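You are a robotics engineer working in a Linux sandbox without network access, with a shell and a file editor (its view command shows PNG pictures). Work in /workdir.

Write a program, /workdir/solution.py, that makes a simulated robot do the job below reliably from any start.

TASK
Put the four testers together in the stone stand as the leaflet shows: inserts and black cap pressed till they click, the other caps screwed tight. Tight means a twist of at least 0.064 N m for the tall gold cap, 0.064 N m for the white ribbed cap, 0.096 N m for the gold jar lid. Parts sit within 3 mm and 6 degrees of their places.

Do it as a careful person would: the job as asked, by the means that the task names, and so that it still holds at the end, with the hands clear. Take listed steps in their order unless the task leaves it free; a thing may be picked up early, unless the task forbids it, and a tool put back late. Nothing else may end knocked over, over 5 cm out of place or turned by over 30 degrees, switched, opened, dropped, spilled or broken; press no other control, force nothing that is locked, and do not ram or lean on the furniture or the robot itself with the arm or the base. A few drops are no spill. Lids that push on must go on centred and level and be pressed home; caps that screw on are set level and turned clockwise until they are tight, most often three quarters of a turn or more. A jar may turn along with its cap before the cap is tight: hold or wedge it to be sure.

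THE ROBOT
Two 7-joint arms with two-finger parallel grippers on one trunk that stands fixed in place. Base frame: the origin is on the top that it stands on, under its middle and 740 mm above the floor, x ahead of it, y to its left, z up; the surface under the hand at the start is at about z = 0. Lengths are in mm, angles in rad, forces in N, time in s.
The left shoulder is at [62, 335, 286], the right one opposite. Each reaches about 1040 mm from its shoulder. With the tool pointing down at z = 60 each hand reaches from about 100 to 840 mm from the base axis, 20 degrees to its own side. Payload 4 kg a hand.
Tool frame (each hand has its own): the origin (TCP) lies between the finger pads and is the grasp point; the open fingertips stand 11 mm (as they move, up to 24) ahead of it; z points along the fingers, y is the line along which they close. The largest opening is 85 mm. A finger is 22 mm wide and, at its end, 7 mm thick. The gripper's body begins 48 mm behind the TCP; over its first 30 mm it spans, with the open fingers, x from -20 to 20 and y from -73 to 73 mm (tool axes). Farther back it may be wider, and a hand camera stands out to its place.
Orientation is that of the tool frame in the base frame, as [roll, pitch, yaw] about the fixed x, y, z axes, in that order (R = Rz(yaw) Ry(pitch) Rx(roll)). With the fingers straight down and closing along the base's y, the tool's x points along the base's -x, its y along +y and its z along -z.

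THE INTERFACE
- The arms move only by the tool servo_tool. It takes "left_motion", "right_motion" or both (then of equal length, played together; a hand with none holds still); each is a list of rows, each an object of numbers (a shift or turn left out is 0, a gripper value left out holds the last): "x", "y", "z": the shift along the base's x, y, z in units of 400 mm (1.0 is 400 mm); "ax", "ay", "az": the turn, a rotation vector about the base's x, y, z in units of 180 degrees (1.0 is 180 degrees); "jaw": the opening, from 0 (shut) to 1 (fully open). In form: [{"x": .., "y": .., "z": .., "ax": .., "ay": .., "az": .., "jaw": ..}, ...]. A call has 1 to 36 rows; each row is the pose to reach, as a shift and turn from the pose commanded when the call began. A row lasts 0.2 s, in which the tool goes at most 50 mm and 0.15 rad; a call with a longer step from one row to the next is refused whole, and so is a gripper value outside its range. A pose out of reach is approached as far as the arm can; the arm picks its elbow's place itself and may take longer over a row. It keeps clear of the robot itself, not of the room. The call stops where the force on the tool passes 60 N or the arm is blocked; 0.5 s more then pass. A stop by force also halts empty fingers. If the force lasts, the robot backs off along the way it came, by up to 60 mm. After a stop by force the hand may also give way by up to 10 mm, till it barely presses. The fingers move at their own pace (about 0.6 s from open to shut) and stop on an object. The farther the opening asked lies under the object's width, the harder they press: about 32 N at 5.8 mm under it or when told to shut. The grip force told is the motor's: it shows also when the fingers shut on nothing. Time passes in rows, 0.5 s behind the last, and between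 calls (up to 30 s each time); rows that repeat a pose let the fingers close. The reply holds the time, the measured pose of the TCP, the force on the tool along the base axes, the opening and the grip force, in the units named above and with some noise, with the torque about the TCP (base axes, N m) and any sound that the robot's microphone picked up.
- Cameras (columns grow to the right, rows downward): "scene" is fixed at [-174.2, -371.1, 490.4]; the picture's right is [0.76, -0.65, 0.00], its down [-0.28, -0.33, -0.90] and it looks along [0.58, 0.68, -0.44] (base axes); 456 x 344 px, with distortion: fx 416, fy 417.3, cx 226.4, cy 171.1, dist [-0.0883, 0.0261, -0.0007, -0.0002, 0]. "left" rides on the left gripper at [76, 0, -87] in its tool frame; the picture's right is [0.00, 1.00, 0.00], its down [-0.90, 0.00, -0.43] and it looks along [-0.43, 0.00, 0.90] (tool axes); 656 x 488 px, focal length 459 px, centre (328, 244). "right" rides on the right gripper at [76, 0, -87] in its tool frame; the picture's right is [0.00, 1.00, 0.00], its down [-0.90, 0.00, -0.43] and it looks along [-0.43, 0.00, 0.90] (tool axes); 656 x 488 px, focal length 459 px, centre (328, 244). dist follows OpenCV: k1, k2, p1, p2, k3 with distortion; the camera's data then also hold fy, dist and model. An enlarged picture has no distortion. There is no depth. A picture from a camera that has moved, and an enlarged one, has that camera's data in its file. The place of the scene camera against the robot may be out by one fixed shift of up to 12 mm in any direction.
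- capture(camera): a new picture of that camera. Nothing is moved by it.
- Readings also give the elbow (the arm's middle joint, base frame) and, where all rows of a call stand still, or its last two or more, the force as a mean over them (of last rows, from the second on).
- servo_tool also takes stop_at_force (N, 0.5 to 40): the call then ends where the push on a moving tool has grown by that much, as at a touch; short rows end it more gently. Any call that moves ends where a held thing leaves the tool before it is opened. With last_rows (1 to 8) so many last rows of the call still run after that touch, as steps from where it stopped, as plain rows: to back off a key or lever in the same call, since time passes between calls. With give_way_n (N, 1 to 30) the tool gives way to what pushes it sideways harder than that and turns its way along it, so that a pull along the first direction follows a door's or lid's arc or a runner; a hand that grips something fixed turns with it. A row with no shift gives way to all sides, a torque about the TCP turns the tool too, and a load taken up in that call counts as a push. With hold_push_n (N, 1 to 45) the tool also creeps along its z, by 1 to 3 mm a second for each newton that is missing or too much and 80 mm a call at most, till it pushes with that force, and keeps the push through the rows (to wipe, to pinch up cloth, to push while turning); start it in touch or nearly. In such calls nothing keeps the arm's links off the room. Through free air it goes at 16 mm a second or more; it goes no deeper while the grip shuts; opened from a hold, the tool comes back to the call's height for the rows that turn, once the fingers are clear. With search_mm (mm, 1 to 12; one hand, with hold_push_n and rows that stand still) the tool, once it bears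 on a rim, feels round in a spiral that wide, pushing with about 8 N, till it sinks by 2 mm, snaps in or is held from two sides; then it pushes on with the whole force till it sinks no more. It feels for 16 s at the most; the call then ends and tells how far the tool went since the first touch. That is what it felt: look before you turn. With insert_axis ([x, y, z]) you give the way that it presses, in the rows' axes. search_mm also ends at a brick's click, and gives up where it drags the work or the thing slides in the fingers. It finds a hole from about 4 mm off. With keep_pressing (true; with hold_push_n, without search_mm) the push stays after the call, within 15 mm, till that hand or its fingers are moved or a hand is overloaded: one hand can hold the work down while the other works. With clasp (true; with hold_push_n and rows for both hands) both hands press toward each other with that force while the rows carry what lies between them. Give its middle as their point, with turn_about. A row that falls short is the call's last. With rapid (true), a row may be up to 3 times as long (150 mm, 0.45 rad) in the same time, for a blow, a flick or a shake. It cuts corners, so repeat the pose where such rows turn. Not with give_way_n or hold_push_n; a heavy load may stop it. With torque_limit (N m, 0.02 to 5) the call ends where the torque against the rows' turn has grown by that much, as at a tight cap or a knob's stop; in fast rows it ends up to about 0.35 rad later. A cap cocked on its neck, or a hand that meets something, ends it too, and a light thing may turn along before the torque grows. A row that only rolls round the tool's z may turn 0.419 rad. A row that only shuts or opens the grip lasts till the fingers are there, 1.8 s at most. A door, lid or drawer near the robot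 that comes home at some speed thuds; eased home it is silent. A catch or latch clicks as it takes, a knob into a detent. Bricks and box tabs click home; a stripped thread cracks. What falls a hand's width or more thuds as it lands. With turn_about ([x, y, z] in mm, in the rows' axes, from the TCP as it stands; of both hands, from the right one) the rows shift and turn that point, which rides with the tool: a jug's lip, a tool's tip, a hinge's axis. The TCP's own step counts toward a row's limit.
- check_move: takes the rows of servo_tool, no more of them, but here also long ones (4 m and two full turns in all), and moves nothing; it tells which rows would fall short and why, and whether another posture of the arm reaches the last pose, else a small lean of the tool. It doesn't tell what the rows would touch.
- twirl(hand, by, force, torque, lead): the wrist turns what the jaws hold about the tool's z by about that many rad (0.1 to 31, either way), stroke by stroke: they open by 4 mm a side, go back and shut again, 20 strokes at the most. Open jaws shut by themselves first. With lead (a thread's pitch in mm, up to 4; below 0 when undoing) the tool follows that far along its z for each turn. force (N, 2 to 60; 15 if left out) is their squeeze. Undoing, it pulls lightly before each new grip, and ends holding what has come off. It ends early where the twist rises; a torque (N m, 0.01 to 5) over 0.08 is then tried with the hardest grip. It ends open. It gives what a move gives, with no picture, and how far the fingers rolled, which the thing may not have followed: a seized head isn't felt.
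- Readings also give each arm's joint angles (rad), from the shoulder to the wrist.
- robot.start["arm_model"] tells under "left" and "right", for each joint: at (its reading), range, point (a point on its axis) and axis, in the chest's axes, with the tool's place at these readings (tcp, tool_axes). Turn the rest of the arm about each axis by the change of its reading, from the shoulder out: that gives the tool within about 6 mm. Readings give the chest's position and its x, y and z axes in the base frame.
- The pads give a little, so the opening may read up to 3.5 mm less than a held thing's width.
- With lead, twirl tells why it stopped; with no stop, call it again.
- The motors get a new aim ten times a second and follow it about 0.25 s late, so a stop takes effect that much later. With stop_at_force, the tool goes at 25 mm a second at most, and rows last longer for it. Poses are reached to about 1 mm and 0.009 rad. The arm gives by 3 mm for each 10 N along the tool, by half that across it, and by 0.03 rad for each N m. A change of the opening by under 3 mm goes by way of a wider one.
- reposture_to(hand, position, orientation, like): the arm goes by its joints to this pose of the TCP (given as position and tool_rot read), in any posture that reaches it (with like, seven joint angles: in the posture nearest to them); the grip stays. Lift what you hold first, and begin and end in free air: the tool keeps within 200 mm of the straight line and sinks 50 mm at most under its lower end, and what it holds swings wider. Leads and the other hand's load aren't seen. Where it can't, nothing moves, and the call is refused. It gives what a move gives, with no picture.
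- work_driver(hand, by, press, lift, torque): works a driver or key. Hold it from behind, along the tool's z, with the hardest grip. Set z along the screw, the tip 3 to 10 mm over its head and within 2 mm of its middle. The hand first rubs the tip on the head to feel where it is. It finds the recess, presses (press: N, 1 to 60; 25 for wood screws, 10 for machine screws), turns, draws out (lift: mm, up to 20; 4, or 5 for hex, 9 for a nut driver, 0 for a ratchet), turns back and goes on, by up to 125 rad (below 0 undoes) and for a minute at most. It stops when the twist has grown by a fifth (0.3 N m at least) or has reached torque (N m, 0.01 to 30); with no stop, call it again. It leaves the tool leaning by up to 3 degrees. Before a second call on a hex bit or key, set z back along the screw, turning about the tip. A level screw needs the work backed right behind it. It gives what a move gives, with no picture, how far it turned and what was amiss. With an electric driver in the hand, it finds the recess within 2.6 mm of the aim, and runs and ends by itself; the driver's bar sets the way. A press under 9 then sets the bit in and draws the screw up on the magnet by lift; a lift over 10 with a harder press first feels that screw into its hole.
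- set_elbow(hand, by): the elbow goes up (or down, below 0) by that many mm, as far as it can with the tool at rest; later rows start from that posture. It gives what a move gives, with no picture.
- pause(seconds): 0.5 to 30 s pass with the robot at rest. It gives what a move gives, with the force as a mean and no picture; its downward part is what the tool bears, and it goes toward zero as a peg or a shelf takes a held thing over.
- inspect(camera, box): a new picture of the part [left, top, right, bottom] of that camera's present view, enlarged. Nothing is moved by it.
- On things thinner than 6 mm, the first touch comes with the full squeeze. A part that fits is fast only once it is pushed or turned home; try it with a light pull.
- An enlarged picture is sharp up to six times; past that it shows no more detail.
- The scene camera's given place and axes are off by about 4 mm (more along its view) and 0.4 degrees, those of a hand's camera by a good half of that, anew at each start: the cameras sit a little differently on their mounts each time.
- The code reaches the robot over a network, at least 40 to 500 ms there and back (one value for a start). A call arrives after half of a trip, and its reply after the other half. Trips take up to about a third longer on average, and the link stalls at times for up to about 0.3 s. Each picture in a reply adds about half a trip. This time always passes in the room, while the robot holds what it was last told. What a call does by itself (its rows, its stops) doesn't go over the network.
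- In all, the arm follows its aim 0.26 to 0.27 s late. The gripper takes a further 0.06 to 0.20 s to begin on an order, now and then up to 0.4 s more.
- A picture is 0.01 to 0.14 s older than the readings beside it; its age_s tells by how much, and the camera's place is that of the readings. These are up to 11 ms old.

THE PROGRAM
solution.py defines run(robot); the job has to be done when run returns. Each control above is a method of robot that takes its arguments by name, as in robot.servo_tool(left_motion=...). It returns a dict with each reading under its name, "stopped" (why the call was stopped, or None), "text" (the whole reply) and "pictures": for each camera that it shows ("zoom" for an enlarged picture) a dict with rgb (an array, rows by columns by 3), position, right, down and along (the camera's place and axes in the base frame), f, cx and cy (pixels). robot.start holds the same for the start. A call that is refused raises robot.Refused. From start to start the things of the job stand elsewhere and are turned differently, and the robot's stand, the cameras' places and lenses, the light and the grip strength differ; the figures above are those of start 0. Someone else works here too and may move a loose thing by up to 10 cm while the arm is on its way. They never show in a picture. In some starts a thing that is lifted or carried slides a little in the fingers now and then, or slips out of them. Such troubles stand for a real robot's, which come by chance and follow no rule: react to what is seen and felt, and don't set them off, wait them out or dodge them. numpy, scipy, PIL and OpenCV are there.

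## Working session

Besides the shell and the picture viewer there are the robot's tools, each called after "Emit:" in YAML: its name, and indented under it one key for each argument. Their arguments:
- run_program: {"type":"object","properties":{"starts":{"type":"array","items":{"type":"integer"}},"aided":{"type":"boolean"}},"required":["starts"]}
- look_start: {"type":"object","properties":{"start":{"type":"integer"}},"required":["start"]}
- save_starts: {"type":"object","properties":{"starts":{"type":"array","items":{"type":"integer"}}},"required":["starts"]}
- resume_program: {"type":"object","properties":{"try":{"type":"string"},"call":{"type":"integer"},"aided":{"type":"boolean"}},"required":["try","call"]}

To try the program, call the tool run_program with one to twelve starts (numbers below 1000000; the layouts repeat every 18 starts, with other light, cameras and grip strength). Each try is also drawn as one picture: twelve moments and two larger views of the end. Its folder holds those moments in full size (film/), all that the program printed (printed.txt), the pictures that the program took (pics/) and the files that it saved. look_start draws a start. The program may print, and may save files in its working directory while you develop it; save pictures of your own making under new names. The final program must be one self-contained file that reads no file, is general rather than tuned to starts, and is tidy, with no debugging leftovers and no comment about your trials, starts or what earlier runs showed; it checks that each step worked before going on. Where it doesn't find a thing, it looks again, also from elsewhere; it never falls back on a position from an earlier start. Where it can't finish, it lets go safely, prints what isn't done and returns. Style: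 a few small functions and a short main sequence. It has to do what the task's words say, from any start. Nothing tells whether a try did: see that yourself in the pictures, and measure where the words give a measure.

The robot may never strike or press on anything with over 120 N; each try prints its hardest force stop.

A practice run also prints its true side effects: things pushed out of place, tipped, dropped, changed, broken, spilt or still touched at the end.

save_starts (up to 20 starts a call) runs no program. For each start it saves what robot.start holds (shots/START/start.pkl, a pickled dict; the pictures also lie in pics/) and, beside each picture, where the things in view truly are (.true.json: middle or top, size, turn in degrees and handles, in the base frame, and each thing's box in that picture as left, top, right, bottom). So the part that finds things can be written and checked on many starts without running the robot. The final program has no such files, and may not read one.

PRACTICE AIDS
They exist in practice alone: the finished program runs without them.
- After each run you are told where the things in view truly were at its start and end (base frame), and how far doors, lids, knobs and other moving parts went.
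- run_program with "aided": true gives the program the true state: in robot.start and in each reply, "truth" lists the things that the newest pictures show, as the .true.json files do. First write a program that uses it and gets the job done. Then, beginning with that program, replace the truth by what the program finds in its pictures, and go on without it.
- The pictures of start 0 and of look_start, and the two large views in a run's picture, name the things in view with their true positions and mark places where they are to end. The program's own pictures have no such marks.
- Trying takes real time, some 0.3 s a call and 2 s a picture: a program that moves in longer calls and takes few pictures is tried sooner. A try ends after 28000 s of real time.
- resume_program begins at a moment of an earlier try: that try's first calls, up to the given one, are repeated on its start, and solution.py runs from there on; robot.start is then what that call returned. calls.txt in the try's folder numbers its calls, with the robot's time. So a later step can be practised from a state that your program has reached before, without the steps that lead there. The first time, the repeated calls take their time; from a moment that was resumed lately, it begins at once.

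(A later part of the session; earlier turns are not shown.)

View /workdir/tmp/m.png

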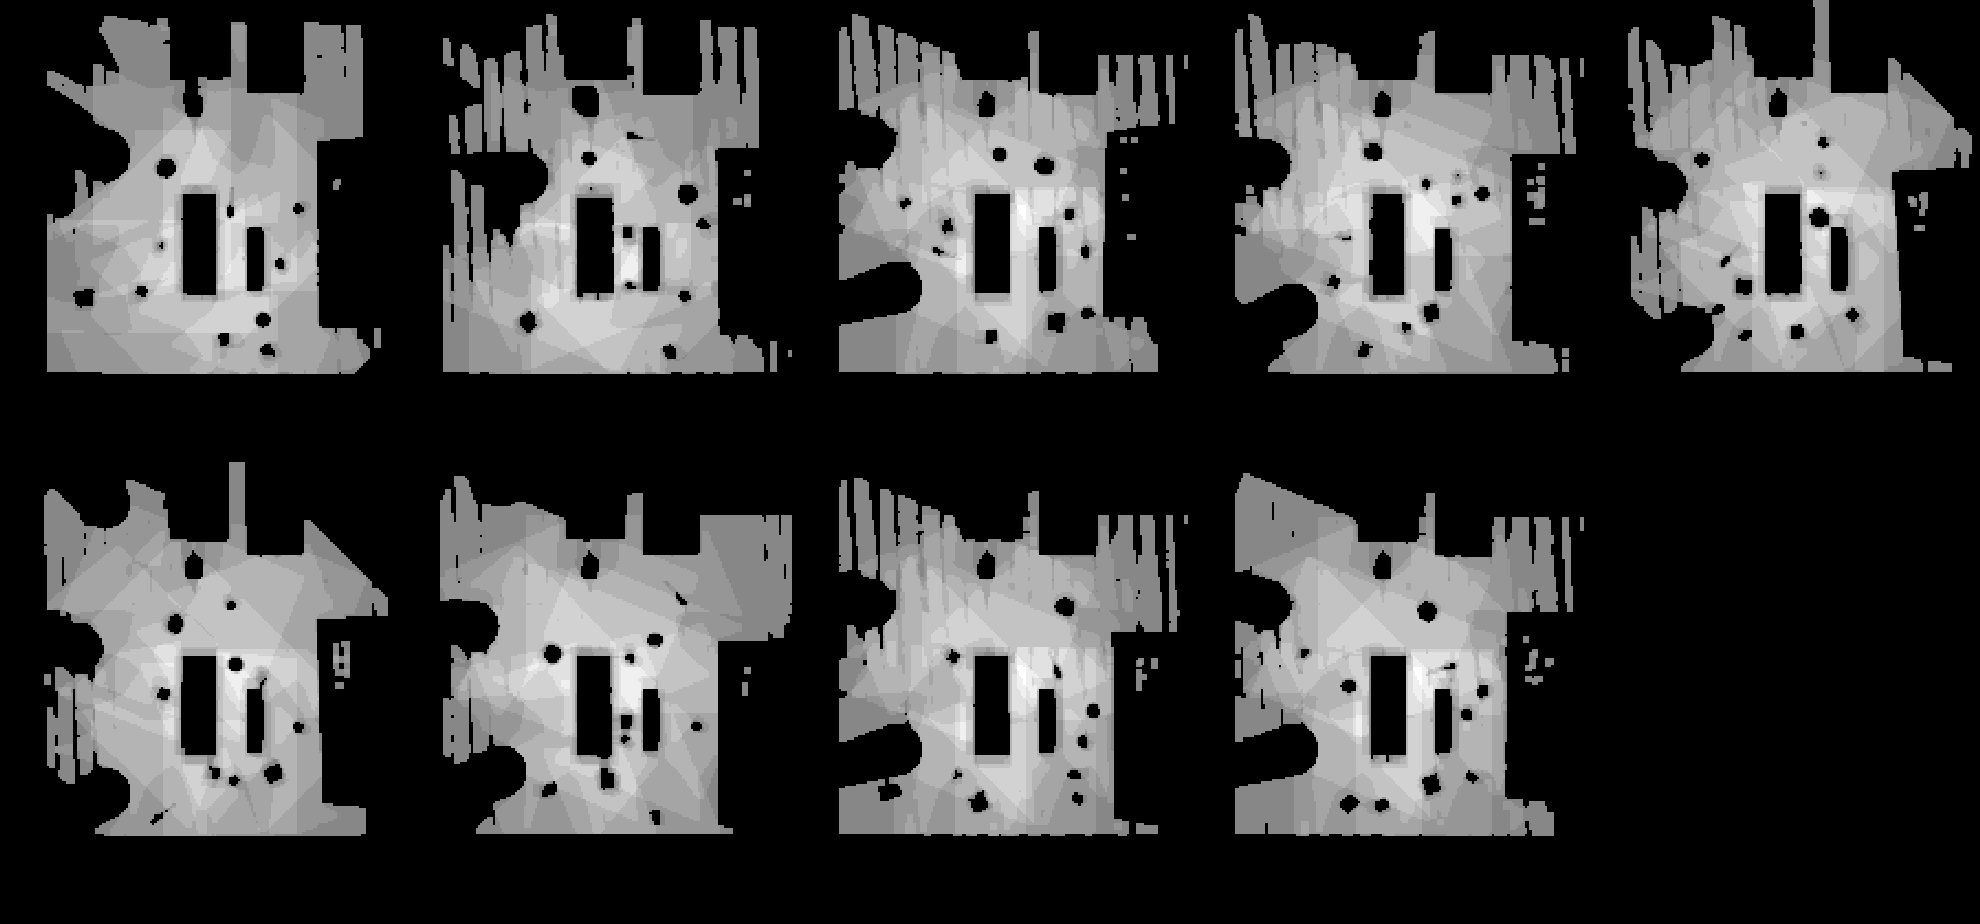

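```bash
cd /workdir; ls; ls src dev runs; wc -l src/*.py dev/*.py; cat src/a_parts.py
```

```text
dev
pics
runs
shots
solution.py
src
start0
tmp
dev:
base.py
build.py
cal0.py
cal1.py
exp1.py
exp2.py
exp3.py
hook.py
kin0.py
layouts.py
lib.py
mont.py
prof.py
rect.py
rect2.py
t_bare.py
t_dims.py
t_fit.py
t_hand.py
t_loc.py
t_ortho.py
t_plan.py
t_plan2.py
t_pump.py
t_rect.py
t_rect2.py
vis0.py

runs:
002_start1
003_start0
004_start0
006_start1
007_start1
007_start19
007_start37
008_start12
009_start12
010_start20
010_start21
010_start29
011_start20
011_start21
011_start29
012_start22
012_start23
012_start24
012_start25
012_start26
012_start27

src:
a_parts.py
b_vision.py
c_arm.py
d_room.py
e_find.py
f_work.py
  248 src/a_parts.py
  118 src/b_vision.py
  142 src/c_arm.py
  152 src/d_room.py
  109 src/e_find.py
  152 src/f_work.py
   68 dev/base.py
   11 dev/build.py
   57 dev/cal0.py
   38 dev/cal1.py
   58 dev/exp1.py
   65 dev/exp2.py
   72 dev/exp3.py
   45 dev/hook.py
   15 dev/kin0.py
   18 dev/layouts.py
   18 dev/lib.py
   14 dev/mont.py
   18 dev/prof.py
   28 dev/rect.py
   12 dev/rect2.py
   19 dev/t_bare.py
   44 dev/t_dims.py
   49 dev/t_fit.py
   29 dev/t_hand.py
   35 dev/t_loc.py
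   16 dev/t_ortho.py
   24 dev/t_plan.py
   18 dev/t_plan2.py
   11 dev/t_pump.py
   46 dev/t_rect.py
   26 dev/t_rect2.py
   75 dev/vis0.py
 1850 total
"""Put the four testers together in the stone stand: bottles, then inserts, then caps.

Things are found by laying their outlines over the hand cameras' pictures.
Poses are 4 x 4 matrices in the base frame; lengths are in mm, angles in rad.
"""
from contextlib import contextmanager, nullcontext
from dataclasses import dataclass
from functools import lru_cache
from itertools import product

import cv2
import numpy as np
from numpy import pi
from scipy.optimize import least_squares
from scipy.spatial.transform import Rotation


class Trouble(Exception):
    """A step didn't work out."""


# ---------------------------------------------------------------- poses

def pose(at=(0, 0, 0), yaw=0.0, pitch=0.0):
    cy, sy, cp, sp = np.cos(yaw), np.sin(yaw), np.cos(pitch), np.sin(pitch)
    return np.array([[cy * cp, -sy, cy * sp, at[0]], [sy * cp, cy, sy * sp, at[1]],
                     [-sp, 0, cp, at[2]], [0, 0, 0, 1]])


def nudge(step):
    """The pose for a small shift and turn; the turn is given as mm at 50 mm from its axis."""
    result = pose(step[:3])
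    result[:3, :3] = cv2.Rodrigues(np.asarray(step[3:], float) / 50)[0]
    return result


def apply(where, points):
    return np.asarray(points, float) @ where[:3, :3].T + where[:3, 3]


def difference(start, end):
    """The shift and the rotation vector that lead from one pose to another."""
    return (end - start)[:3, 3], Rotation.from_matrix(end[:3, :3] @ start[:3, :3].T).as_rotvec()


def between(start, end, share):
    shift, turn = difference(start, end)
    result = pose(share * shift) + start - np.eye(4)
    result[:3, :3] = Rotation.from_rotvec(share * turn).as_matrix() @ start[:3, :3]
    return result


def raised(start, by):
    return pose((0, 0, by)) @ start


def turned(start, angle, about):
    """The pose turned round the vertical through a point."""
    return pose(about, angle) @ pose(-np.asarray(about)) @ start


def grid(xs, ys):
    return np.stack(np.meshgrid(xs, ys, [0.0]), -1)[:, :, 0]


def patch(reach, step):
    """Level shifts on a square grid round zero."""
    ticks = np.arange(-reach, reach + step / 2, step)
    return grid(ticks, ticks).reshape(-1, 3)


inverse, norm = np.linalg.inv, np.linalg.norm


# ---------------------------------------------------------------- the kit

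@dataclass(frozen=True)
class Shape:
    """A thing as rings round its z axis, from the foot up, and what the hand may do with it."""
    name: str
    rings: tuple                    # (height, radius) when round, (height, half x, half y) when square
    marks: tuple = ()               # further edges on its faces: (y, ring)
    tint: tuple = ()                # against the table: lighter, redder, greener
    width: float = 0.0              # between the fingers
    hold: float = 0.0               # the height down to which the fingertips may come
    tilts: tuple = (0, 90, 180)     # the degrees by which it's tipped when it's at rest

    @property
    def height(self):
        return self.rings[-1][0]

    @property
    def square(self):
        return len(self.rings[0]) == 3


def bottle(name, tint, half, shoulder, height, hold, neck=6.5, bore=5.6):
    rings = ((0, half, half), (shoulder, half, half), (shoulder + 2.1, half - 1.7, half - 1.7),
             (shoulder + 4, neck), (height, neck))
    return Shape(name, rings, ((0, (height, bore)),), tint, 2 * half, hold)


def cap(name, tint, radius, height, hold, bore):
    rings = (0, radius), (height - 1.2, radius), (height, radius - 1)
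    return Shape(name, rings, ((0, (0, bore)),), tint, 2 * radius, hold)


def plug(name, tint, radius, top):
    rings = (0, 5.2), (7.5, 5.2), (7.5, 7.3), (8.3, 7.3), (8.3, radius), (16.3, radius), *top
    return Shape(name, rings, (), tint, 2 * radius, 9, (0, 97))


def pocket(half):
    return (38, half + 0.5, half + 0.5), (40, half + 1.9, half + 1.9)


WHITE, GOLD = (0.25, -0.29, -0.05), (0, 0.35, 0.14)
JAR = bottle("cream jar", (0, -0.27, -0.05), 21, 25.7, 36.8, 18.5, neck=16.5, bore=14.7)
OIL = bottle("oil bottle", (-0.5, 0.27, 0.08), 15, 37.3, 51, 21)
SPRAY = bottle("spray bottle", (-0.43, -0.11, 0.24), 13, 52.5, 66.5, 30)
ROLL_ON = bottle("roll-on bottle", (-0.37, -0.5, -0.13), 11, 48.7, 63, 28)
INNER_LID = Shape("inner lid", ((0, 14.5), (2.5, 14.5), (2.5, 17.1), (4, 17.1), (4, 6), (13, 6)),
                  (), WHITE, 12, 6, (0, 141, 180))
DRIPPER = plug("red dripper", (-0.65, 0.7, -0.35), 6.1, ((16.4, 1.7), (20.4, 1.3)))
BALL = plug("roller ball", (-0.08, -0.24, -0.04), 6.5, ((18.3, 4.4), (21.6, 1)))
PUMP = Shape("spray pump", ((0, 1.2), (36, 1.2), (36, 2.9), (43.8, 4.1), (43.8, 9.6), (55.6, 9.6), (55.6, 4.6),
                            (58.8, 4.6), (58.8, 6), (70.6, 6)), (), (-0.07, -0.17, -0.03), 19.2, 40, (90,))
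JAR_LID = cap("gold jar lid", GOLD, 20.8, 21, 5, 17.5)
WHITE_CAP = cap("white ribbed cap", WHITE, 11.5, 27, 8, 8)
BLACK_CAP = cap("black cap", (-0.9, -0.27, -0.06), 12.5, 31, 10, 10)
GOLD_CAP = cap("tall gold cap", GOLD, 10.4, 29.3, 8, 8)

POCKETS = {JAR: -80, OIL: -24, SPRAY: 32, ROLL_ON: 88}      # along the stand
STAND = Shape("stand", ((0, 39.8, 119.8), (40, 39.8, 119.8)),
              tuple((y, ring) for part, y in POCKETS.items() for ring in pocket(part.width / 2)), tilts=(0,))
RACK = Shape("rack", ((0, 17.8, 69.8), (50, 17.8, 69.8)), ((0, (50, 5.5)),), (-0.35, 0.17, -0.06), tilts=(0,))
FLOORS = {STAND: (0,), RACK: (0,), DRIPPER: (0, 40, 43), BALL: (0, 40, 43)}      # the rest: table and stand


@dataclass(frozen=True)
class Step:
    """A part, the tester it belongs to, and the heights of its foot as it meets that, rests on it and is home."""
    part: Shape
    tester: Shape
    meets: float
    rests: float
    home: float
    twist: float = 0.0      # N m to screw it on with; the other inserts and caps are pressed


STEPS = [Step(part, part, 40, 24, 24) for part in POCKETS] + [
    Step(INNER_LID, JAR, 61, 58.3, 57.3), Step(DRIPPER, OIL, 75, 69, 68),
    Step(PUMP, SPRAY, 91, 38.5, 37.5), Step(BALL, ROLL_ON, 87, 81, 80),
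    Step(JAR_LID, JAR, 62, 55.7, 52.5, 0.2), Step(WHITE_CAP, OIL, 85, 68.3, 64.5, 0.15),
    Step(BLACK_CAP, SPRAY, 109, 81.8, 80.4), Step(GOLD_CAP, ROLL_ON, 98, 80.1, 76.5, 0.15)]


def middle(shape, where):
    return apply(where, (0, 0, shape.height / 2))


def span(shape):
    """The radius of a ball round a thing."""
    return max(norm((ring[0] - shape.height / 2, *ring[1:])) for ring in shape.rings)


def resting(shape, tilt, yaw=0.0, spot=(0, 0, 0)):
    """The pose of a thing that rests on a spot, tipped by so many degrees."""
    pitch = np.radians(tilt)
    lowest = min((ring[0] - shape.height / 2) * np.cos(pitch) - ring[1] * np.sin(pitch) for ring in shape.rings)
    return raised(pose(spot, yaw, pitch), -lowest) @ pose((0, 0, -shape.height / 2))


def ring_points(ring, y=0.0):
    """Points along a ring, and its direction at each."""
    if len(ring) == 2:
        angle = np.linspace(0, 2 * pi, max(8, int(ring[1] * 3)), endpoint=False)
        flat = ring[1] * np.exp(1j * angle)
        along = 1j * np.exp(1j * angle)
    else:
        sides = [(np.linspace(4 - a, a - 4, min(int(a), 30)) + 1j * b) * 1j ** k
                 for k, (a, b) in enumerate([ring[1:], ring[:0:-1]] * 2)]
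        flat = np.concatenate(sides)
        along = np.concatenate([np.full(len(side), 1j ** k) for k, side in enumerate(sides)])
    zero = np.zeros(len(flat))
    return np.c_[flat.real, flat.imag + y, zero + ring[0]], np.c_[along.real, along.imag, zero]


def flank_points(low, high, eye):
    """The two lines in which the wall between two rings ends, as seen from the eye."""
    sight = complex(*eye[:2])
    if len(high) == 2:
        spread = np.arccos(min(1.0, high[1] / max(abs(sight), 1e-6)))
        ends = [[ring[1] * np.exp(1j * (np.angle(sight) + side * spread)) for ring in (low, high)]
                for side in (-1, 1)]
    else:
        corners = np.array([complex(a * (high[1] - 1.2), b * (high[2] - 1.2)) for a, b in product((-1, 1), repeat=2)])
        bearing = np.angle((sight - corners) * sight.conjugate())
        ends = [[corners[i]] * 2 for i in (bearing.argmin(), bearing.argmax())]
    count = int((high[0] - low[0]) / 2)
    for a, b in ends:
        a, b = np.array([a.real, a.imag, low[0]]), np.array([b.real, b.imag, high[0]])
        yield np.linspace(a, b, count + 2)[1:-1], np.tile((b - a) / norm(b - a), (count, 1))


def inside(shape, points):
    heights = np.array([ring[0] for ring in shape.rings])
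    x, y, z = np.moveaxis(points, -1, 0)
    size_x, size_y, boxy = (np.interp(z, heights, column) for column in
                            zip(*[(ring[1], ring[-1], len(ring) == 3) for ring in shape.rings]))
    in_box = (abs(x) < size_x - 0.2) & (abs(y) < size_y - 0.2) & (abs(x) + abs(y) < size_x + size_y - 2.5)
    return (z > heights[0] + 0.1) & (z < heights[-1] - 0.1) & np.where(boxy > 0.5, in_box, np.hypot(x, y) < size_x - 0.2)


def distance(shape, where, points):
    """How far points lie outside a thing."""
    x, y, z = np.moveaxis(apply(inverse(where), points), -1, 0)
    result = np.inf
    for low, high in zip(shape.rings, shape.rings[1:]):
        if high[0] > low[0]:
            across = (np.hypot((abs(x) - low[1]).clip(0), (abs(y) - low[2]).clip(0)) if len(low) == 3
                      else (np.hypot(x, y) - low[1]).clip(0))
            result = np.minimum(result, np.hypot(across, np.maximum(low[0] - z, z - high[0]).clip(0)))
    return result


@lru_cache(None)
def ring_edges(shape):
    return [ring_points(ring) for ring in shape.rings] + [ring_points(ring, y) for y, ring in shape.marks]


def outline(shape, where, eye, things):
    """The edges of a thing that the eye sees past the other things: points and directions, in its own frame."""
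    eye = apply(inverse(where), eye)
    edges = list(ring_edges(shape))
    for low, high in zip(shape.rings, shape.rings[1:]):
        if high[0] - low[0] >= 4:
            edges += flank_points(low, high, eye)
    points, along = (np.vstack(column) for column in zip(*edges))
    sight = (eye - points) / norm(eye - points, axis=1, keepdims=True)
    rays = points[:, None] + np.geomspace(0.5, 70, 24)[:, None] * sight[:, None]
    shown = ~inside(shape, rays).any(1) & (abs((sight * along).sum(1)) < 0.93)
    for other, there in things.items():
        if other is not shape and distance(other, there, where[:3, 3]) < 40:
            shown &= ~inside(other, apply(inverse(there) @ where, rays)).any(1)
    return points[shown], along[shown]
```

```bash
cd /workdir; cat src/b_vision.py src/c_arm.py
```

```text
# ---------------------------------------------------------------- pictures

LENS = pose((75.7, 0, -86.9), 0, -0.4445) @ pose(yaw=pi / 2)    # a hand's camera in its tool frame
FOCAL, CENTRE = 458.9, np.array([328, 244])


def sample(image, pixels):
    flat = pixels.reshape(-1, pixels.shape[-2], 2).astype(np.float32)
    return cv2.remap(image, flat, None, cv2.INTER_LINEAR).reshape(pixels.shape[:-1] + image.shape[2:])


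class View:
    """A picture, the place of its camera, and how strongly and which way edges run at each pixel."""

    def __init__(self, picture, tool, lens):
        self.tool, self.camera, self.things = tool, tool @ lens, {}
        self.focal, self.centre = picture["f"], np.array([picture["cx"], picture["cy"]]) - 0.5
        self.colour = cv2.GaussianBlur(np.log(picture["rgb"].astype(np.float32) + 15), (0, 0), 0.8)
        gx, gy = (cv2.Scharr(self.colour, -1, *order) / 32 for order in ((1, 0), (0, 1)))
        energy = (gx * gx + gy * gy).sum(2)
        self.slope = np.dstack([(gx * gx - gy * gy).sum(2), (2 * gx * gy).sum(2)])
        self.edges = self.slope / (energy + 8 * np.median(energy) + 1e-4)[..., None]
        self.free = np.ones(energy.shape, np.float32)

    @property
    def eye(self):
        return self.camera[:3, 3]

    def project(self, points):
        local = (points - self.eye) @ self.camera[:3, :3]
        return local[..., :2] / np.maximum(local[..., 2:], 1) * self.focal + self.centre

    def leave_out(self, points):
        """Pay no heed to what lies within the points' outline."""
        hull = cv2.convexHull(self.project(points).clip(-9000, 9000).astype(np.int32))
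        cv2.fillConvexPoly(self.free, hull, 0)
        cv2.polylines(self.free, [hull], True, 0, 5)
        self.edges *= self.free[..., None]

    def scale(self, point):
        """Pixels to the mm."""
        return self.focal / max(1, (point - self.eye) @ self.camera[:3, 2])

    def trace(self, where, points, along):
        """An outline's pixels, its normals there, and the edge pattern that those ask for."""
        pixels = self.project(apply(where, points))
        run = self.project(apply(where, points + 0.1 * along)) - pixels
        nx, ny = run[:, 1] / norm(run, axis=1), -run[:, 0] / norm(run, axis=1)
        return pixels, np.c_[nx, ny], np.c_[nx * nx - ny * ny, 2 * nx * ny]

    def nearest_edges(self, pixels, normals, pattern, reach):
        """How far along each normal the most likely edge lies, and how clear it is."""
        steps = np.linspace(-reach, reach, 2 * int(2 * reach) + 3)
        line = pixels[:, None] + steps[:, None] * normals[:, None]
        slope, clear = ((sample(field, line) * pattern[:, None]).sum(2).clip(0) for field in (self.slope, self.edges))
        left, here, right = np.sqrt([slope[:, :-2], slope[:, 1:-1], slope[:, 2:]])
        merit = (here > left) * (here >= right) * clear[:, 1:-1] * np.exp(-1.5 * (steps[1:-1] / reach) ** 2)
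        offset = steps[1:-1] + (steps[1] - steps[0]) * (right - left) / (4 * here - 2 * left - 2 * right + 1e-9)
        best = np.arange(len(pixels)), merit.argmax(1)
        return offset[best].clip(-reach, reach), merit[best]


def match(view, shape, where):
    """The share of a thing's outline that a picture bears out."""
    pixels, _, pattern = view.trace(where, *outline(shape, where, view.eye, view.things))
    return (sample(view.edges, pixels) * pattern).sum() / max(sample(view.free, pixels).sum(), 0.6 * len(pixels), 20)


def sweep(views, shape, guesses, shifts, step):
    """The best of the poses that come of shifting some guesses over a grid with that step."""
    fields = [cv2.GaussianBlur(view.edges, (0, 0), 0.4 * step * view.scale(guesses[0][:3, 3])) for view in views]
    found = []
    for where in guesses:
        score = 0
        for view, field in zip(views, fields):
            points, along = outline(shape, where, view.eye, view.things)
            pattern = view.trace(where, points, along)[2]
            score += (sample(field, view.project(apply(where, points) + shifts[:, None])) * pattern).sum(2).mean(1)
        found.append((score.max(), pose(shifts[score.argmax()]) @ where))
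    return max(found, key=lambda item: item[0])[1]


LEVEL = (5, 5, 0.01, 0.01, 0.01, 5)


def refine(views, shape, where, doubt=LEVEL, axes=np.eye(4), reaches=(1, 0.7, 0.5, 0.4, 0.3)):
    """Draw an outline onto the pictures' edges; doubt tells how free each shift and turn is."""
    pivot = pose(middle(shape, where)) @ (axes * (np.arange(4) < 3) + np.diag([0, 0, 0, 1]))
    held, total, stiffness = inverse(pivot) @ where, np.zeros(6), (0.3 / np.array(doubt)) ** 2
    for reach in reaches:
        rows = []
        for view in views:
            scale = view.scale(pivot[:3, 3])
            points, along = outline(shape, where, view.eye, view.things)
            pixels, normals, pattern = view.trace(where, points, along)
            offset, merit = view.nearest_edges(pixels, normals, pattern, max(1.5, reach * scale))
            moved = [view.project(apply(pivot @ nudge(total + step) @ held, points)) for step in 0.01 * np.eye(6)]
            rows.append(np.c_[100 * ((moved - pixels) * normals).sum(2).T / scale, offset / scale, merit])
        rows, step = np.vstack(rows), np.zeros(6)
        slopes, offset, merit = rows[:, :6], rows[:, 6], rows[:, 7]
        for _ in range(6):
            weighted = slopes.T * merit / (1 + ((offset - slopes @ step) / (0.3 * reach)) ** 2)
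            step = np.linalg.solve(weighted @ slopes + np.diag(stiffness), weighted @ offset - stiffness * total)
        total += step
        where = pivot @ nudge(total) @ held
    return where


def likeness(before, after, shape, where):
    """How well the edges of a held thing agree in two pictures, leaving out those that a slide runs along."""
    area = np.zeros_like(before.free)
    pixels = before.project(apply(where, outline(shape, where, before.eye, {})[0]))
    cv2.fillConvexPoly(area, cv2.convexHull(pixels.astype(np.int32)), 1)
    a, b = (area * (norm(view.edges, axis=2) - view.edges[..., 0]) for view in (before, after))
    a, b = (area * (edges - cv2.GaussianBlur(edges, (0, 0), 5)) for edges in (a, b))
    return (a * b).sum() / np.sqrt((a * a).sum() * (b * b).sum() + 1e-9)


# ---------------------------------------------------------------- the arm

UPPER_ARM, FOREARM, HAND, WIDE = 420.8, 314.3, 309.5, 85
HALF_TURN = np.diag([-1.0, -1, 1])


def tip(opening):
    """How far the fingertips stand ahead of the TCP."""
    return np.sqrt(57.5 ** 2 - (opening / 2 - 5.5) ** 2) - 33


def finger(opening, side):
    """Points on one finger and its links, in the tool frame."""
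    y, z = opening / 2, tip(opening)
    profile = (y, z), (y + 7, z), (y + 14, z - 9), (y + 15, z - 27), (y + 34, z - 47), (y, z - 37), (y + 8, -48), (72, -72)
    return np.array([(x, side * y, z) for x in (-11, 0, 11) for y, z in profile])


def hand_balls(opening):
    """The hand as balls: x, y, z and radius, in the tool frame."""
    body = [(0, 0, -68, 22), (0, 0, -100, 45), (0, 0, -150, 46), (0, 0, -200, 48), (0, 0, -255, 50), (0, 0, -HAND, 58),
            (-40, 0, -100, 26), (50, 0, -105, 26), (84, 0, -102, 28), (0, 55, -85, 20), (0, -55, -85, 20)]
    points = np.vstack([finger(opening, -1), finger(opening, 1)])
    return np.vstack([np.c_[points, np.zeros(len(points))], body])


class Arm:
    """One arm with its gripper and camera."""

    def __init__(self, robot, side):
        self.robot, self.side, self.lens = robot, side, LENS
        self.sign = 1 if side == "left" else -1
        self.shoulder, self.rest = np.array([(60, 330 * self.sign, 286), (240, 440 * self.sign, 470)])
        self.senses = np.array([-self.sign, 1, 1, 1, self.sign, 1, self.sign])
        self.read(robot.start)
        self.aim, self.clicks, self.sight_error = self.tool, 0, 7.0

    def read(self, reply):
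        position, angles, self.joints, self.opening, self.force, self.torque = (
            np.array(reply[f"{self.side}_{key}"], float)
            for key in ("position", "tool_rot", "joint angles", "grip_width", "wrist_force", "wrist_torque"))
        self.tool = pose(position)
        self.tool[:3, :3] = Rotation.from_euler("xyz", angles).as_matrix()

    def command(self, control, **arguments):
        """Use one of the robot's controls, and tell why it stopped early, if it did."""
        try:
            reply = getattr(self.robot, control)(**arguments)
        except self.robot.Refused as refusal:
            raise Trouble(f"{control} was refused: {refusal}") from refusal
        self.read(reply)
        self.clicks += "snap" in str(reply.get("heard"))
        return reply["stopped"]

    def postures(self, tools):
        """The joint angles for each tool pose, with the elbow up, and how much room they leave to their limits."""
        wrist = tools[:, :3, 3] - HAND * tools[:, :3, 2] - self.shoulder
        x, y, z = wrist.T
        swing = np.arctan2(y, x)
        elbow = np.arccos(np.clip((norm(wrist, axis=1) ** 2 - UPPER_ARM ** 2 - FOREARM ** 2)
                                  / (2 * UPPER_ARM * FOREARM), -1, 1))
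        lift = np.arctan2(np.hypot(x, y), z) - np.arctan2(FOREARM * np.sin(elbow), UPPER_ARM + FOREARM * np.cos(elbow))
        rest = Rotation.from_euler("ZY", np.c_[swing, lift + elbow]).inv().as_matrix() @ tools[:, :3, :3] @ HALF_TURN
        twist, bend = np.arctan2(rest[:, 1, 2], rest[:, 0, 2]), np.arccos(rest[:, 2, 2].clip(-1, 1))
        roll = np.arctan2(rest[:, 2, 1], -rest[:, 2, 0])
        room = np.min([2.4 - abs(swing), elbow - 0.3, 3 * (2.5 - elbow), 2.9 - abs(twist), bend - 0.2, 1.98 - bend,
                       2.9 - abs(roll)], axis=0)
        return np.c_[swing, lift, 0 * lift, elbow, twist, bend, roll] * self.senses, room

    def tool_at(self, joints):
        swing, lift, _, elbow, twist, bend, roll = joints * self.senses
        return (pose(self.shoulder, swing, lift) @ pose((0, 0, UPPER_ARM), 0, elbow)
                @ pose((0, 0, FOREARM), twist, bend) @ pose((0, 0, HAND), roll + pi))

    def follow(self, tools, opening=None, **guards):
        """Pass through the tool poses, one to a row; tell whether a guard ended the move."""
        rows = []
        for tool in tools:
            shift, turn = difference(self.aim, tool)
            rows.append(dict(zip(("x", "y", "z", "ax", "ay", "az"), np.r_[shift / 400, turn / pi].tolist())))
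            if opening is not None:
                rows[-1]["jaw"] = float(np.clip(opening / WIDE, 0, 1))
        stopped = self.command("servo_tool", **{f"{self.side}_motion": rows}, **guards)
        self.aim = self.tool if stopped or "hold_push_n" in guards else tools[-1]
        if stopped and not guards:
            raise Trouble(f"the hand was stopped: {stopped}")
        return bool(stopped)

    def move(self, target, step=35.0, opening=None, **guards):
        """Go in a straight line, by so many mm to a row."""
        shift, turn = difference(self.aim, target)
        count = min(36, int(max(norm(shift) / step, norm(turn) / 0.13)) + 1)
        return self.follow([between(self.aim, target, (i + 1) / count) for i in range(count)], opening, **guards)

    def lower(self, depth, force, step=2.0):
        """Go straight down, but no farther than till something pushes back with the force."""
        start = self.aim
        touched = self.move(raised(start, -depth), step, stop_at_force=force)
        if touched:
            self.aim = raised(start, self.tool[2, 3] - start[2, 3])
        return touched

    def swing_to(self, target):
        """Go to a pose by the joints."""
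        stopped = self.command("reposture_to", hand=self.side, position=target[:3, 3].tolist(),
                               orientation=Rotation.from_matrix(target[:3, :3]).as_euler("xyz").tolist(),
                               like=self.postures(target[None])[0][0].tolist())
        self.aim = self.tool if stopped else target
        if stopped:
            raise Trouble(f"the arm didn't get to its place ({stopped})")

    def park(self):
        """Take the hand up beside its own shoulder, unless it's there."""
        tools = np.array([pose(self.rest, yaw, pi) for yaw in np.arange(0, 2 * pi, 0.3)])
        if norm(self.aim[:3, 3] - self.rest) > 20:
            self.move(raised(self.aim, max(0, 330 - self.aim[2, 3])))
            joints, room = self.postures(tools)
            self.swing_to(tools[(abs(joints - self.joints).max(1) + 9 * (room < 0.05)).argmin()])

    def grip(self, opening):
        self.follow([self.aim], opening)

    def sees(self, point, radius):
        x, y, z = apply(inverse(self.tool @ self.lens), point)
        return z > 0 and ((np.abs([x, y]) + radius) * FOCAL / z < CENTRE).all()

    def look(self, point=None, radius=None):
        """A view from the hand's camera, enlarged round a point if one is given, with the fingers left out."""
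        if point is None:
            picture = self.robot.capture(camera=self.side)["pictures"][self.side]
        else:
            local = apply(inverse(self.tool @ self.lens), point)
            half = CENTRE * np.clip(radius * FOCAL / local[2] / CENTRE[1], 1 / 6, 1)
            centre = np.clip(local[:2] / local[2] * FOCAL + CENTRE, half, 2 * CENTRE - half)
            box = np.r_[centre - half, centre + half].round().astype(int).tolist()
            picture = self.robot.inspect(camera=self.side, box=box)["pictures"]["zoom"]
        view = View(picture, self.tool, self.lens)
        for side in (-1, 1):
            view.leave_out(apply(self.tool, finger(self.opening, side)))
        return view
```

```bash
cd /workdir; cat src/d_room.py src/e_find.py
```

```text
# ---------------------------------------------------------------- where the hand may go

ROBOT = [(Shape("arm base", ((0, 55), (200, 55), (200, 85), (370, 85))), pose((60, y, 0))) for y in (-330, 330)] + [
    (Shape("mast foot", ((0, 52), (85, 52))), pose()),
    (Shape("mast bracket", ((0, 95, 27), (25, 95, 27))), pose((-25, 0, 85))),
    (Shape("mast", ((0, 25), (700, 25))), pose((0, 0, 100), 0, -0.26))]
PARKED_HAND = Shape("parked hand", ((-20, 115), (150, 115), (150, 70), (400, 70)))
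LEANS = np.radians([0] + [side * lean for lean in (8, 16, *range(25, 136, 10)) for side in (1, -1)])
BACK = pose((0, 0, -95))        # from a grasp to the place from which the part is looked at
PLAY = 10                       # by which the fingers open wider than a part


def spread(poses, points):
    return np.einsum("nij,kj->nki", poses[:, :3, :3], points) + poses[:, None, :3, 3]


@lru_cache(None)
def grasps(part):
    """Tool poses in a part's own frame, by lean and by turn (clockwise from above)."""
    turns = -np.arange(0, 2 * pi, pi / 2 if part.square else pi / 12)
    return np.array([[pose((0, 0, part.hold + 7 * np.cos(lean) + 11 * abs(np.sin(lean))), turn, pi - lean)
                      @ pose((0, 0, 7 - tip(part.width))) for turn in turns] for lean in LEANS])


def touch(part, held):
    """For each pose in the hand, along how many mm the pads bear on a part."""
    heights = [ring[0] for ring in part.rings if ring[1] == part.width / 2]
    lines = [(0, 0)] + list(product((-6, 6), repeat=2)) * part.square
    x, _, z = np.array([spread(held, [(*line, up) for up in np.arange(heights[0], heights[-1])]) for line in lines]).T
    return ((abs(x) < 10) & (z < tip(part.width) - 1.5) & (z > tip(part.width) - 36)).any(2).sum(0)


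@dataclass
class Move:
    """The arm that moves a part, its tool poses as it picks it up and puts it down, and where the part is then."""
    arm: Arm
    pick: np.ndarray
    put: np.ndarray
    place: np.ndarray


class Room:
    """Where the things are, and what it costs an arm to put its hand among them."""

    def __init__(self, robot):
        self.arm, self.idle, self.places = Arm(robot, "left"), Arm(robot, "right"), {}

    @contextmanager
    def other_arm(self):
        self.arm, self.idle = self.idle, self.arm
        try:
            yield
        finally:
            self.arm, self.idle = self.idle, self.arm

    def gaps(self, tools, opening, without=()):
        """How far the hand stays from each thing, and from the table, at each tool pose."""
        balls = hand_balls(opening)
        points = spread(tools, balls[:, :3])
        things = ROBOT + [(PARKED_HAND, pose(self.idle.rest))] + [
            item for item in self.places.items() if item[0] not in without]
        return (np.array([distance(*thing, points) for thing in things] + [points[..., 2]]) - balls[:, 3]).min(2)

    def cost(self, tools, opening, without=(), so_far=0.0):
        """What speaks against each tool pose: tight places, and joints near their limits."""
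        room = self.arm.postures(tools)[1]
        cost = so_far + np.where(room > 0, np.exp(-room.clip(0) / 0.1), np.inf)
        left = cost < np.inf
        gaps = self.gaps(tools[left], opening, without)
        cost[left] += np.where(gaps > 1, 3 * np.exp(-gaps.clip(0) / 6), np.inf).sum(0)
        return cost

    def holds(self, part, where, floor=2.0):
        """The tool poses that hold a part where it is, with the fingers over a floor, and the cost of each."""
        every = where @ grasps(part)
        tools = every.reshape(-1, 4, 4)
        tools[:, 2, 3] += (floor - spread(tools, hand_balls(part.width + PLAY)[:48, :3])[..., 2].min(1)).clip(0)
        slope, bearing = np.arccos(-tools[:, 2, 2].clip(-1, 1)), touch(part, inverse(tools) @ where)
        cost = np.where((slope < 1.2) & (abs(tools[:, 2, 1]) < 0.27) & (bearing >= 3),
                        4 * slope ** 2 + 8 * abs(tools[:, 2, 1]) + 6 / bearing.clip(1), np.inf)
        for way in (tools, tools @ between(pose(), BACK, 0.3), tools @ BACK, raised(tools, 60)):
            cost = self.cost(way, part.width + PLAY, (part,), cost)
        return every, cost.reshape(every.shape[:2])

    def free_spots(self, part):
        """Places on the bare table, well in reach, where a part may be put down for a new grasp."""
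        spots = grid(np.arange(150, 500, 20), np.arange(-200, 700, 20) * self.arm.sign).reshape(-1, 3)
        things = ROBOT + [item for item in self.places.items() if item[0] is not part]
        room = np.min([distance(*thing, spots) for thing in things], axis=0)
        reach = norm(spots[:, :2] - self.arm.shoulder[:2], axis=1)
        merit = np.minimum(room, 110) - 0.2 * abs(reach - 400) - 1000 * (room < 60)
        for _ in range(3):
            spot = spots[merit.argmax()]
            if merit.max() < -500:
                return
            merit[norm(spots - spot, axis=1) < 100] = -np.inf
            yield spot

    def plan(self, part, goal):
        """The cheapest next move that brings a part to its goal, if need be by way of a spot on the table."""
        def link(start, end, place):
            total = start[1].min(1) + end[1].min(1) - 0.5 * np.sin(LEANS)
            lean = total.argmin()
            return total[lean], Move(self.arm, *(tools[lean, cost[lean].argmin()] for tools, cost in (start, end)), place)

        first, last = self.holds(part, self.places[part]), self.holds(part, goal)
        plans = [link(first, last, goal)]
        stops = [where for spot in self.free_spots(part) for where in
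                 [pose(spot)] * (part is not PUMP) + [lying(part, spot, yaw) for yaw in np.arange(8) * pi / 4]]
        for spot in stops if plans[0][0] > 20 else ():
            stop = self.holds(part, spot)
            onward = link(stop, last, goal)[0]
            if onward < np.inf or part is not PUMP:
                cost, move = link(first, stop, spot)
                if cost > 20:
                    with self.other_arm():
                        far, other = link(self.holds(part, self.places[part]), self.holds(part, spot), spot)
                    plans.append((far + min(onward, 50) + 20, other))
                plans.append((cost + min(onward, 50), move))
        cost, move = min(plans, key=lambda plan: plan[0])
        if cost == np.inf:
            raise Trouble("there is no room for the hand")
        return move

    def travel(self, target):
        """Take the hand to a pose, over the tops of the things."""
        arm = self.arm
        self.idle.park()
        for height in (190, 250, 320):
            height = max(height, min(320, max(arm.aim[2, 3], target[2, 3])))
            ends = np.array([raised(tool, max(0, height - tool[2, 3])) for tool in (arm.aim, target)])
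            joints, room = arm.postures(ends)
            way = np.array([arm.tool_at(step) for step in np.linspace(*joints, 17)[1:-1]])
            if room[1] > 0 and way[:, 2, 3].min() > 170 and self.gaps(way, WIDE).min() > 25:
                break
        if ends[0, 2, 3] > arm.aim[2, 3] + 10:
            arm.move(ends[0])
        arm.swing_to(ends[1])
        if ends[1, 2, 3] > target[2, 3]:
            arm.move(target, 25)

    def face(self, point, offset, yaws=np.arange(0, 2 * pi, pi / 8)):
        """Take the hand to where it has an offset to a point, as upright as it can be."""
        arm, slopes = self.arm, LEANS[:11]
        tools = np.array([pose(point, yaw, pi - slope) @ offset for yaw in yaws for slope in slopes])
        cost = (self.cost(tools, WIDE) + 6 * np.tile(slopes, len(yaws)) ** 2
                + 0.3 * abs(arm.postures(tools)[0] - arm.joints).max(1))
        if cost.min() == np.inf:
            raise Trouble("a place is out of the hand's sight")
        self.travel(tools[cost.argmin()])


# ---------------------------------------------------------------- finding things

class Layers:
    """The edges of several views, laid onto level layers over the table, in cells of a given size."""

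    def __init__(self, views, cell):
        eyes = np.array([view.eye for view in views])
        self.views, self.cell, self.made = views, cell, {}
        self.corner = (eyes[:, :2] - 0.7 * eyes[:, 2:]).min(0)
        self.size = (((eyes[:, :2] + 0.7 * eyes[:, 2:]).max(0) - self.corner) / cell).astype(int)
        self.fields = []
        for view in views:
            edges = cv2.GaussianBlur(view.edges, (0, 0), 0.5 * cell * view.focal / view.eye[2]) @ (1, -1j)
            edges *= np.exp(2j * np.arctan2(view.camera[1, 0], view.camera[0, 0]))
            self.fields.append(np.dstack([edges.real, edges.imag, view.free]).astype(np.float32))

    def layer(self, height):
        if height not in self.made:
            total = 0
            for view, field in zip(self.views, self.fields):
                x, y, z = view.camera[:3, :3].T @ np.c_[self.cell * np.eye(3, 2), np.r_[self.corner, height] - view.eye]
                warp = np.array([view.focal * x + view.centre[0] * z, view.focal * y + view.centre[1] * z, z])
                total += cv2.warpPerspective(field, warp, self.size, flags=cv2.INTER_LINEAR | cv2.WARP_INVERSE_MAP)
            self.made[height] = np.pad(total.T[:2] / total.T[2].clip(min(len(self.views), 2)), ((0, 0), (40, 40), (40, 40)))
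        return self.made[height]

    def likely(self, shape, guesses, count):
        """The places, each a guess shifted over the table, where a thing's outline from above fits best."""
        scores = np.zeros((len(guesses), *self.size), np.float32)
        for score, where in zip(scores, guesses):
            points, along = outline(shape, where, (0, 0, 3000), {})
            skip = len(points) // 70 + 1
            points, along = apply(where, points[::skip]), along[::skip] @ where[:2, :3].T @ (1, 1j)
            for (x, y, z), pattern in zip((points / self.cell).round().astype(int), -along ** 2 / len(along)):
                first, second = self.layer(z * self.cell)[:, 40 + x:, 40 + y:][:, :self.size[0], :self.size[1]]
                score += np.float32(pattern.real) * first + np.float32(pattern.imag) * second
        best = scores.max(0)
        for _ in range(count):
            x, y = np.unravel_index(best.argmax(), best.shape)
            yield pose((*self.corner + self.cell * np.array([x, y]), 0)) @ guesses[scores[:, x, y].argmax()]
            cv2.circle(best, (int(y), int(x)), 6, -1, -1)


def overhead(room, point, height):
    """A view of a spot on the table from above."""
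    room.face((*point[:2], 0), pose((0, 0, -height), pi / 2) @ inverse(room.arm.lens))
    return room.arm.look()


def survey(room, shift=0.0):
    """Views from above of the table all round the stand."""
    ways = [[(x + shift, y + shift, 0) for y in (-200, -10, 180)[::(-1) ** i]] for i, x in enumerate((-130, 10, 150))]
    views = []
    for point in np.vstack(ways) + room.places[STAND][:3, 3]:
        try:
            views.append(overhead(room, point, 430))
        except Trouble:
            continue
    return views


def calibrate(room):
    """Find how the camera sits on the hand, and the stand's exact place, from views of the pockets from four sides."""
    arm, stand, sights = room.arm, room.places[STAND], []
    centre = apply(stand, (0, 4, 40))
    outward = np.arctan2(*(centre - arm.shoulder)[1::-1])
    for yaw, height in ((-2.3, 150), (-0.75, 70), (0.8, 150), (2.35, 70)):
        room.face(centre, pose((0, 0, -height)), [outward + yaw])
        for part, y in POCKETS.items():
            point = apply(stand, (0, y, 39))
            if arm.sees(point, part.width / 2 + 4):
                mouth = pocket(part.width / 2)
                sights.append((arm.look(point, part.width / 2 + 12), Shape("pocket", mouth[:1], ((0, mouth[1]),)), y))

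    def errors(x):
        rows = [x[:3] / 15, x[3:6] / 1.5, x[6:] / 1000]
        for (view, _, y), pixel in zip(sights, pixels):
            view.camera, point = view.tool @ LENS @ nudge(x[:6]), apply(stand @ pose((*x[6:8], 0), x[8] / 100), (0, y, 39))
            rows.append((view.project(point) - pixel) / view.scale(point))
        return np.concatenate(rows)

    for span in (9, 2):
        pixels = []
        for view, mouth, y in sights:
            where = sweep([view], mouth, [stand @ pose((0, y, 0))], patch(span, 0.5), 0.5)
            pixels.append(view.project(apply(refine([view], mouth, where, (5, 5, 5, 0.01, 0.01, 5)), (0, 0, 39))))
        fit = least_squares(errors, np.zeros(9), loss="soft_l1", f_scale=0.2)
        misfit = np.median(abs(errors(fit.x)[9:]))
        arm.lens, stand = LENS @ nudge(fit.x[:6]), stand @ pose((*fit.x[6:8], 0), fit.x[8] / 100)
    if misfit > 0.5:
        raise Trouble("the views of the stand don't agree")
    room.places[STAND], arm.sight_error = stand, 0.0
    return fit.x, misfit, len(sights)


def look_at(room, part):
    """Check that a part is where it's thought to be, and correct its place."""
    known = room.places[part]
    view = room.arm.look(middle(part, known), (part.height + part.width) / 2 + 8)
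    view.things = room.places
    turns = (-0.05, 0, 0.05) if part.square or known[2, 2] < 0.5 else (0,)
    seen = refine([view], part, sweep([view], part, [turned(known, turn, middle(part, known)) for turn in turns], patch(7, 0.5), 0.5))
    if match(view, part, seen) < 0.35:
        raise Trouble("it isn't where it should be")
    if norm(middle(part, seen) - middle(part, known)) > room.arm.sight_error:
        room.places[part] = seen
    return room.places[part] @ inverse(known)
```

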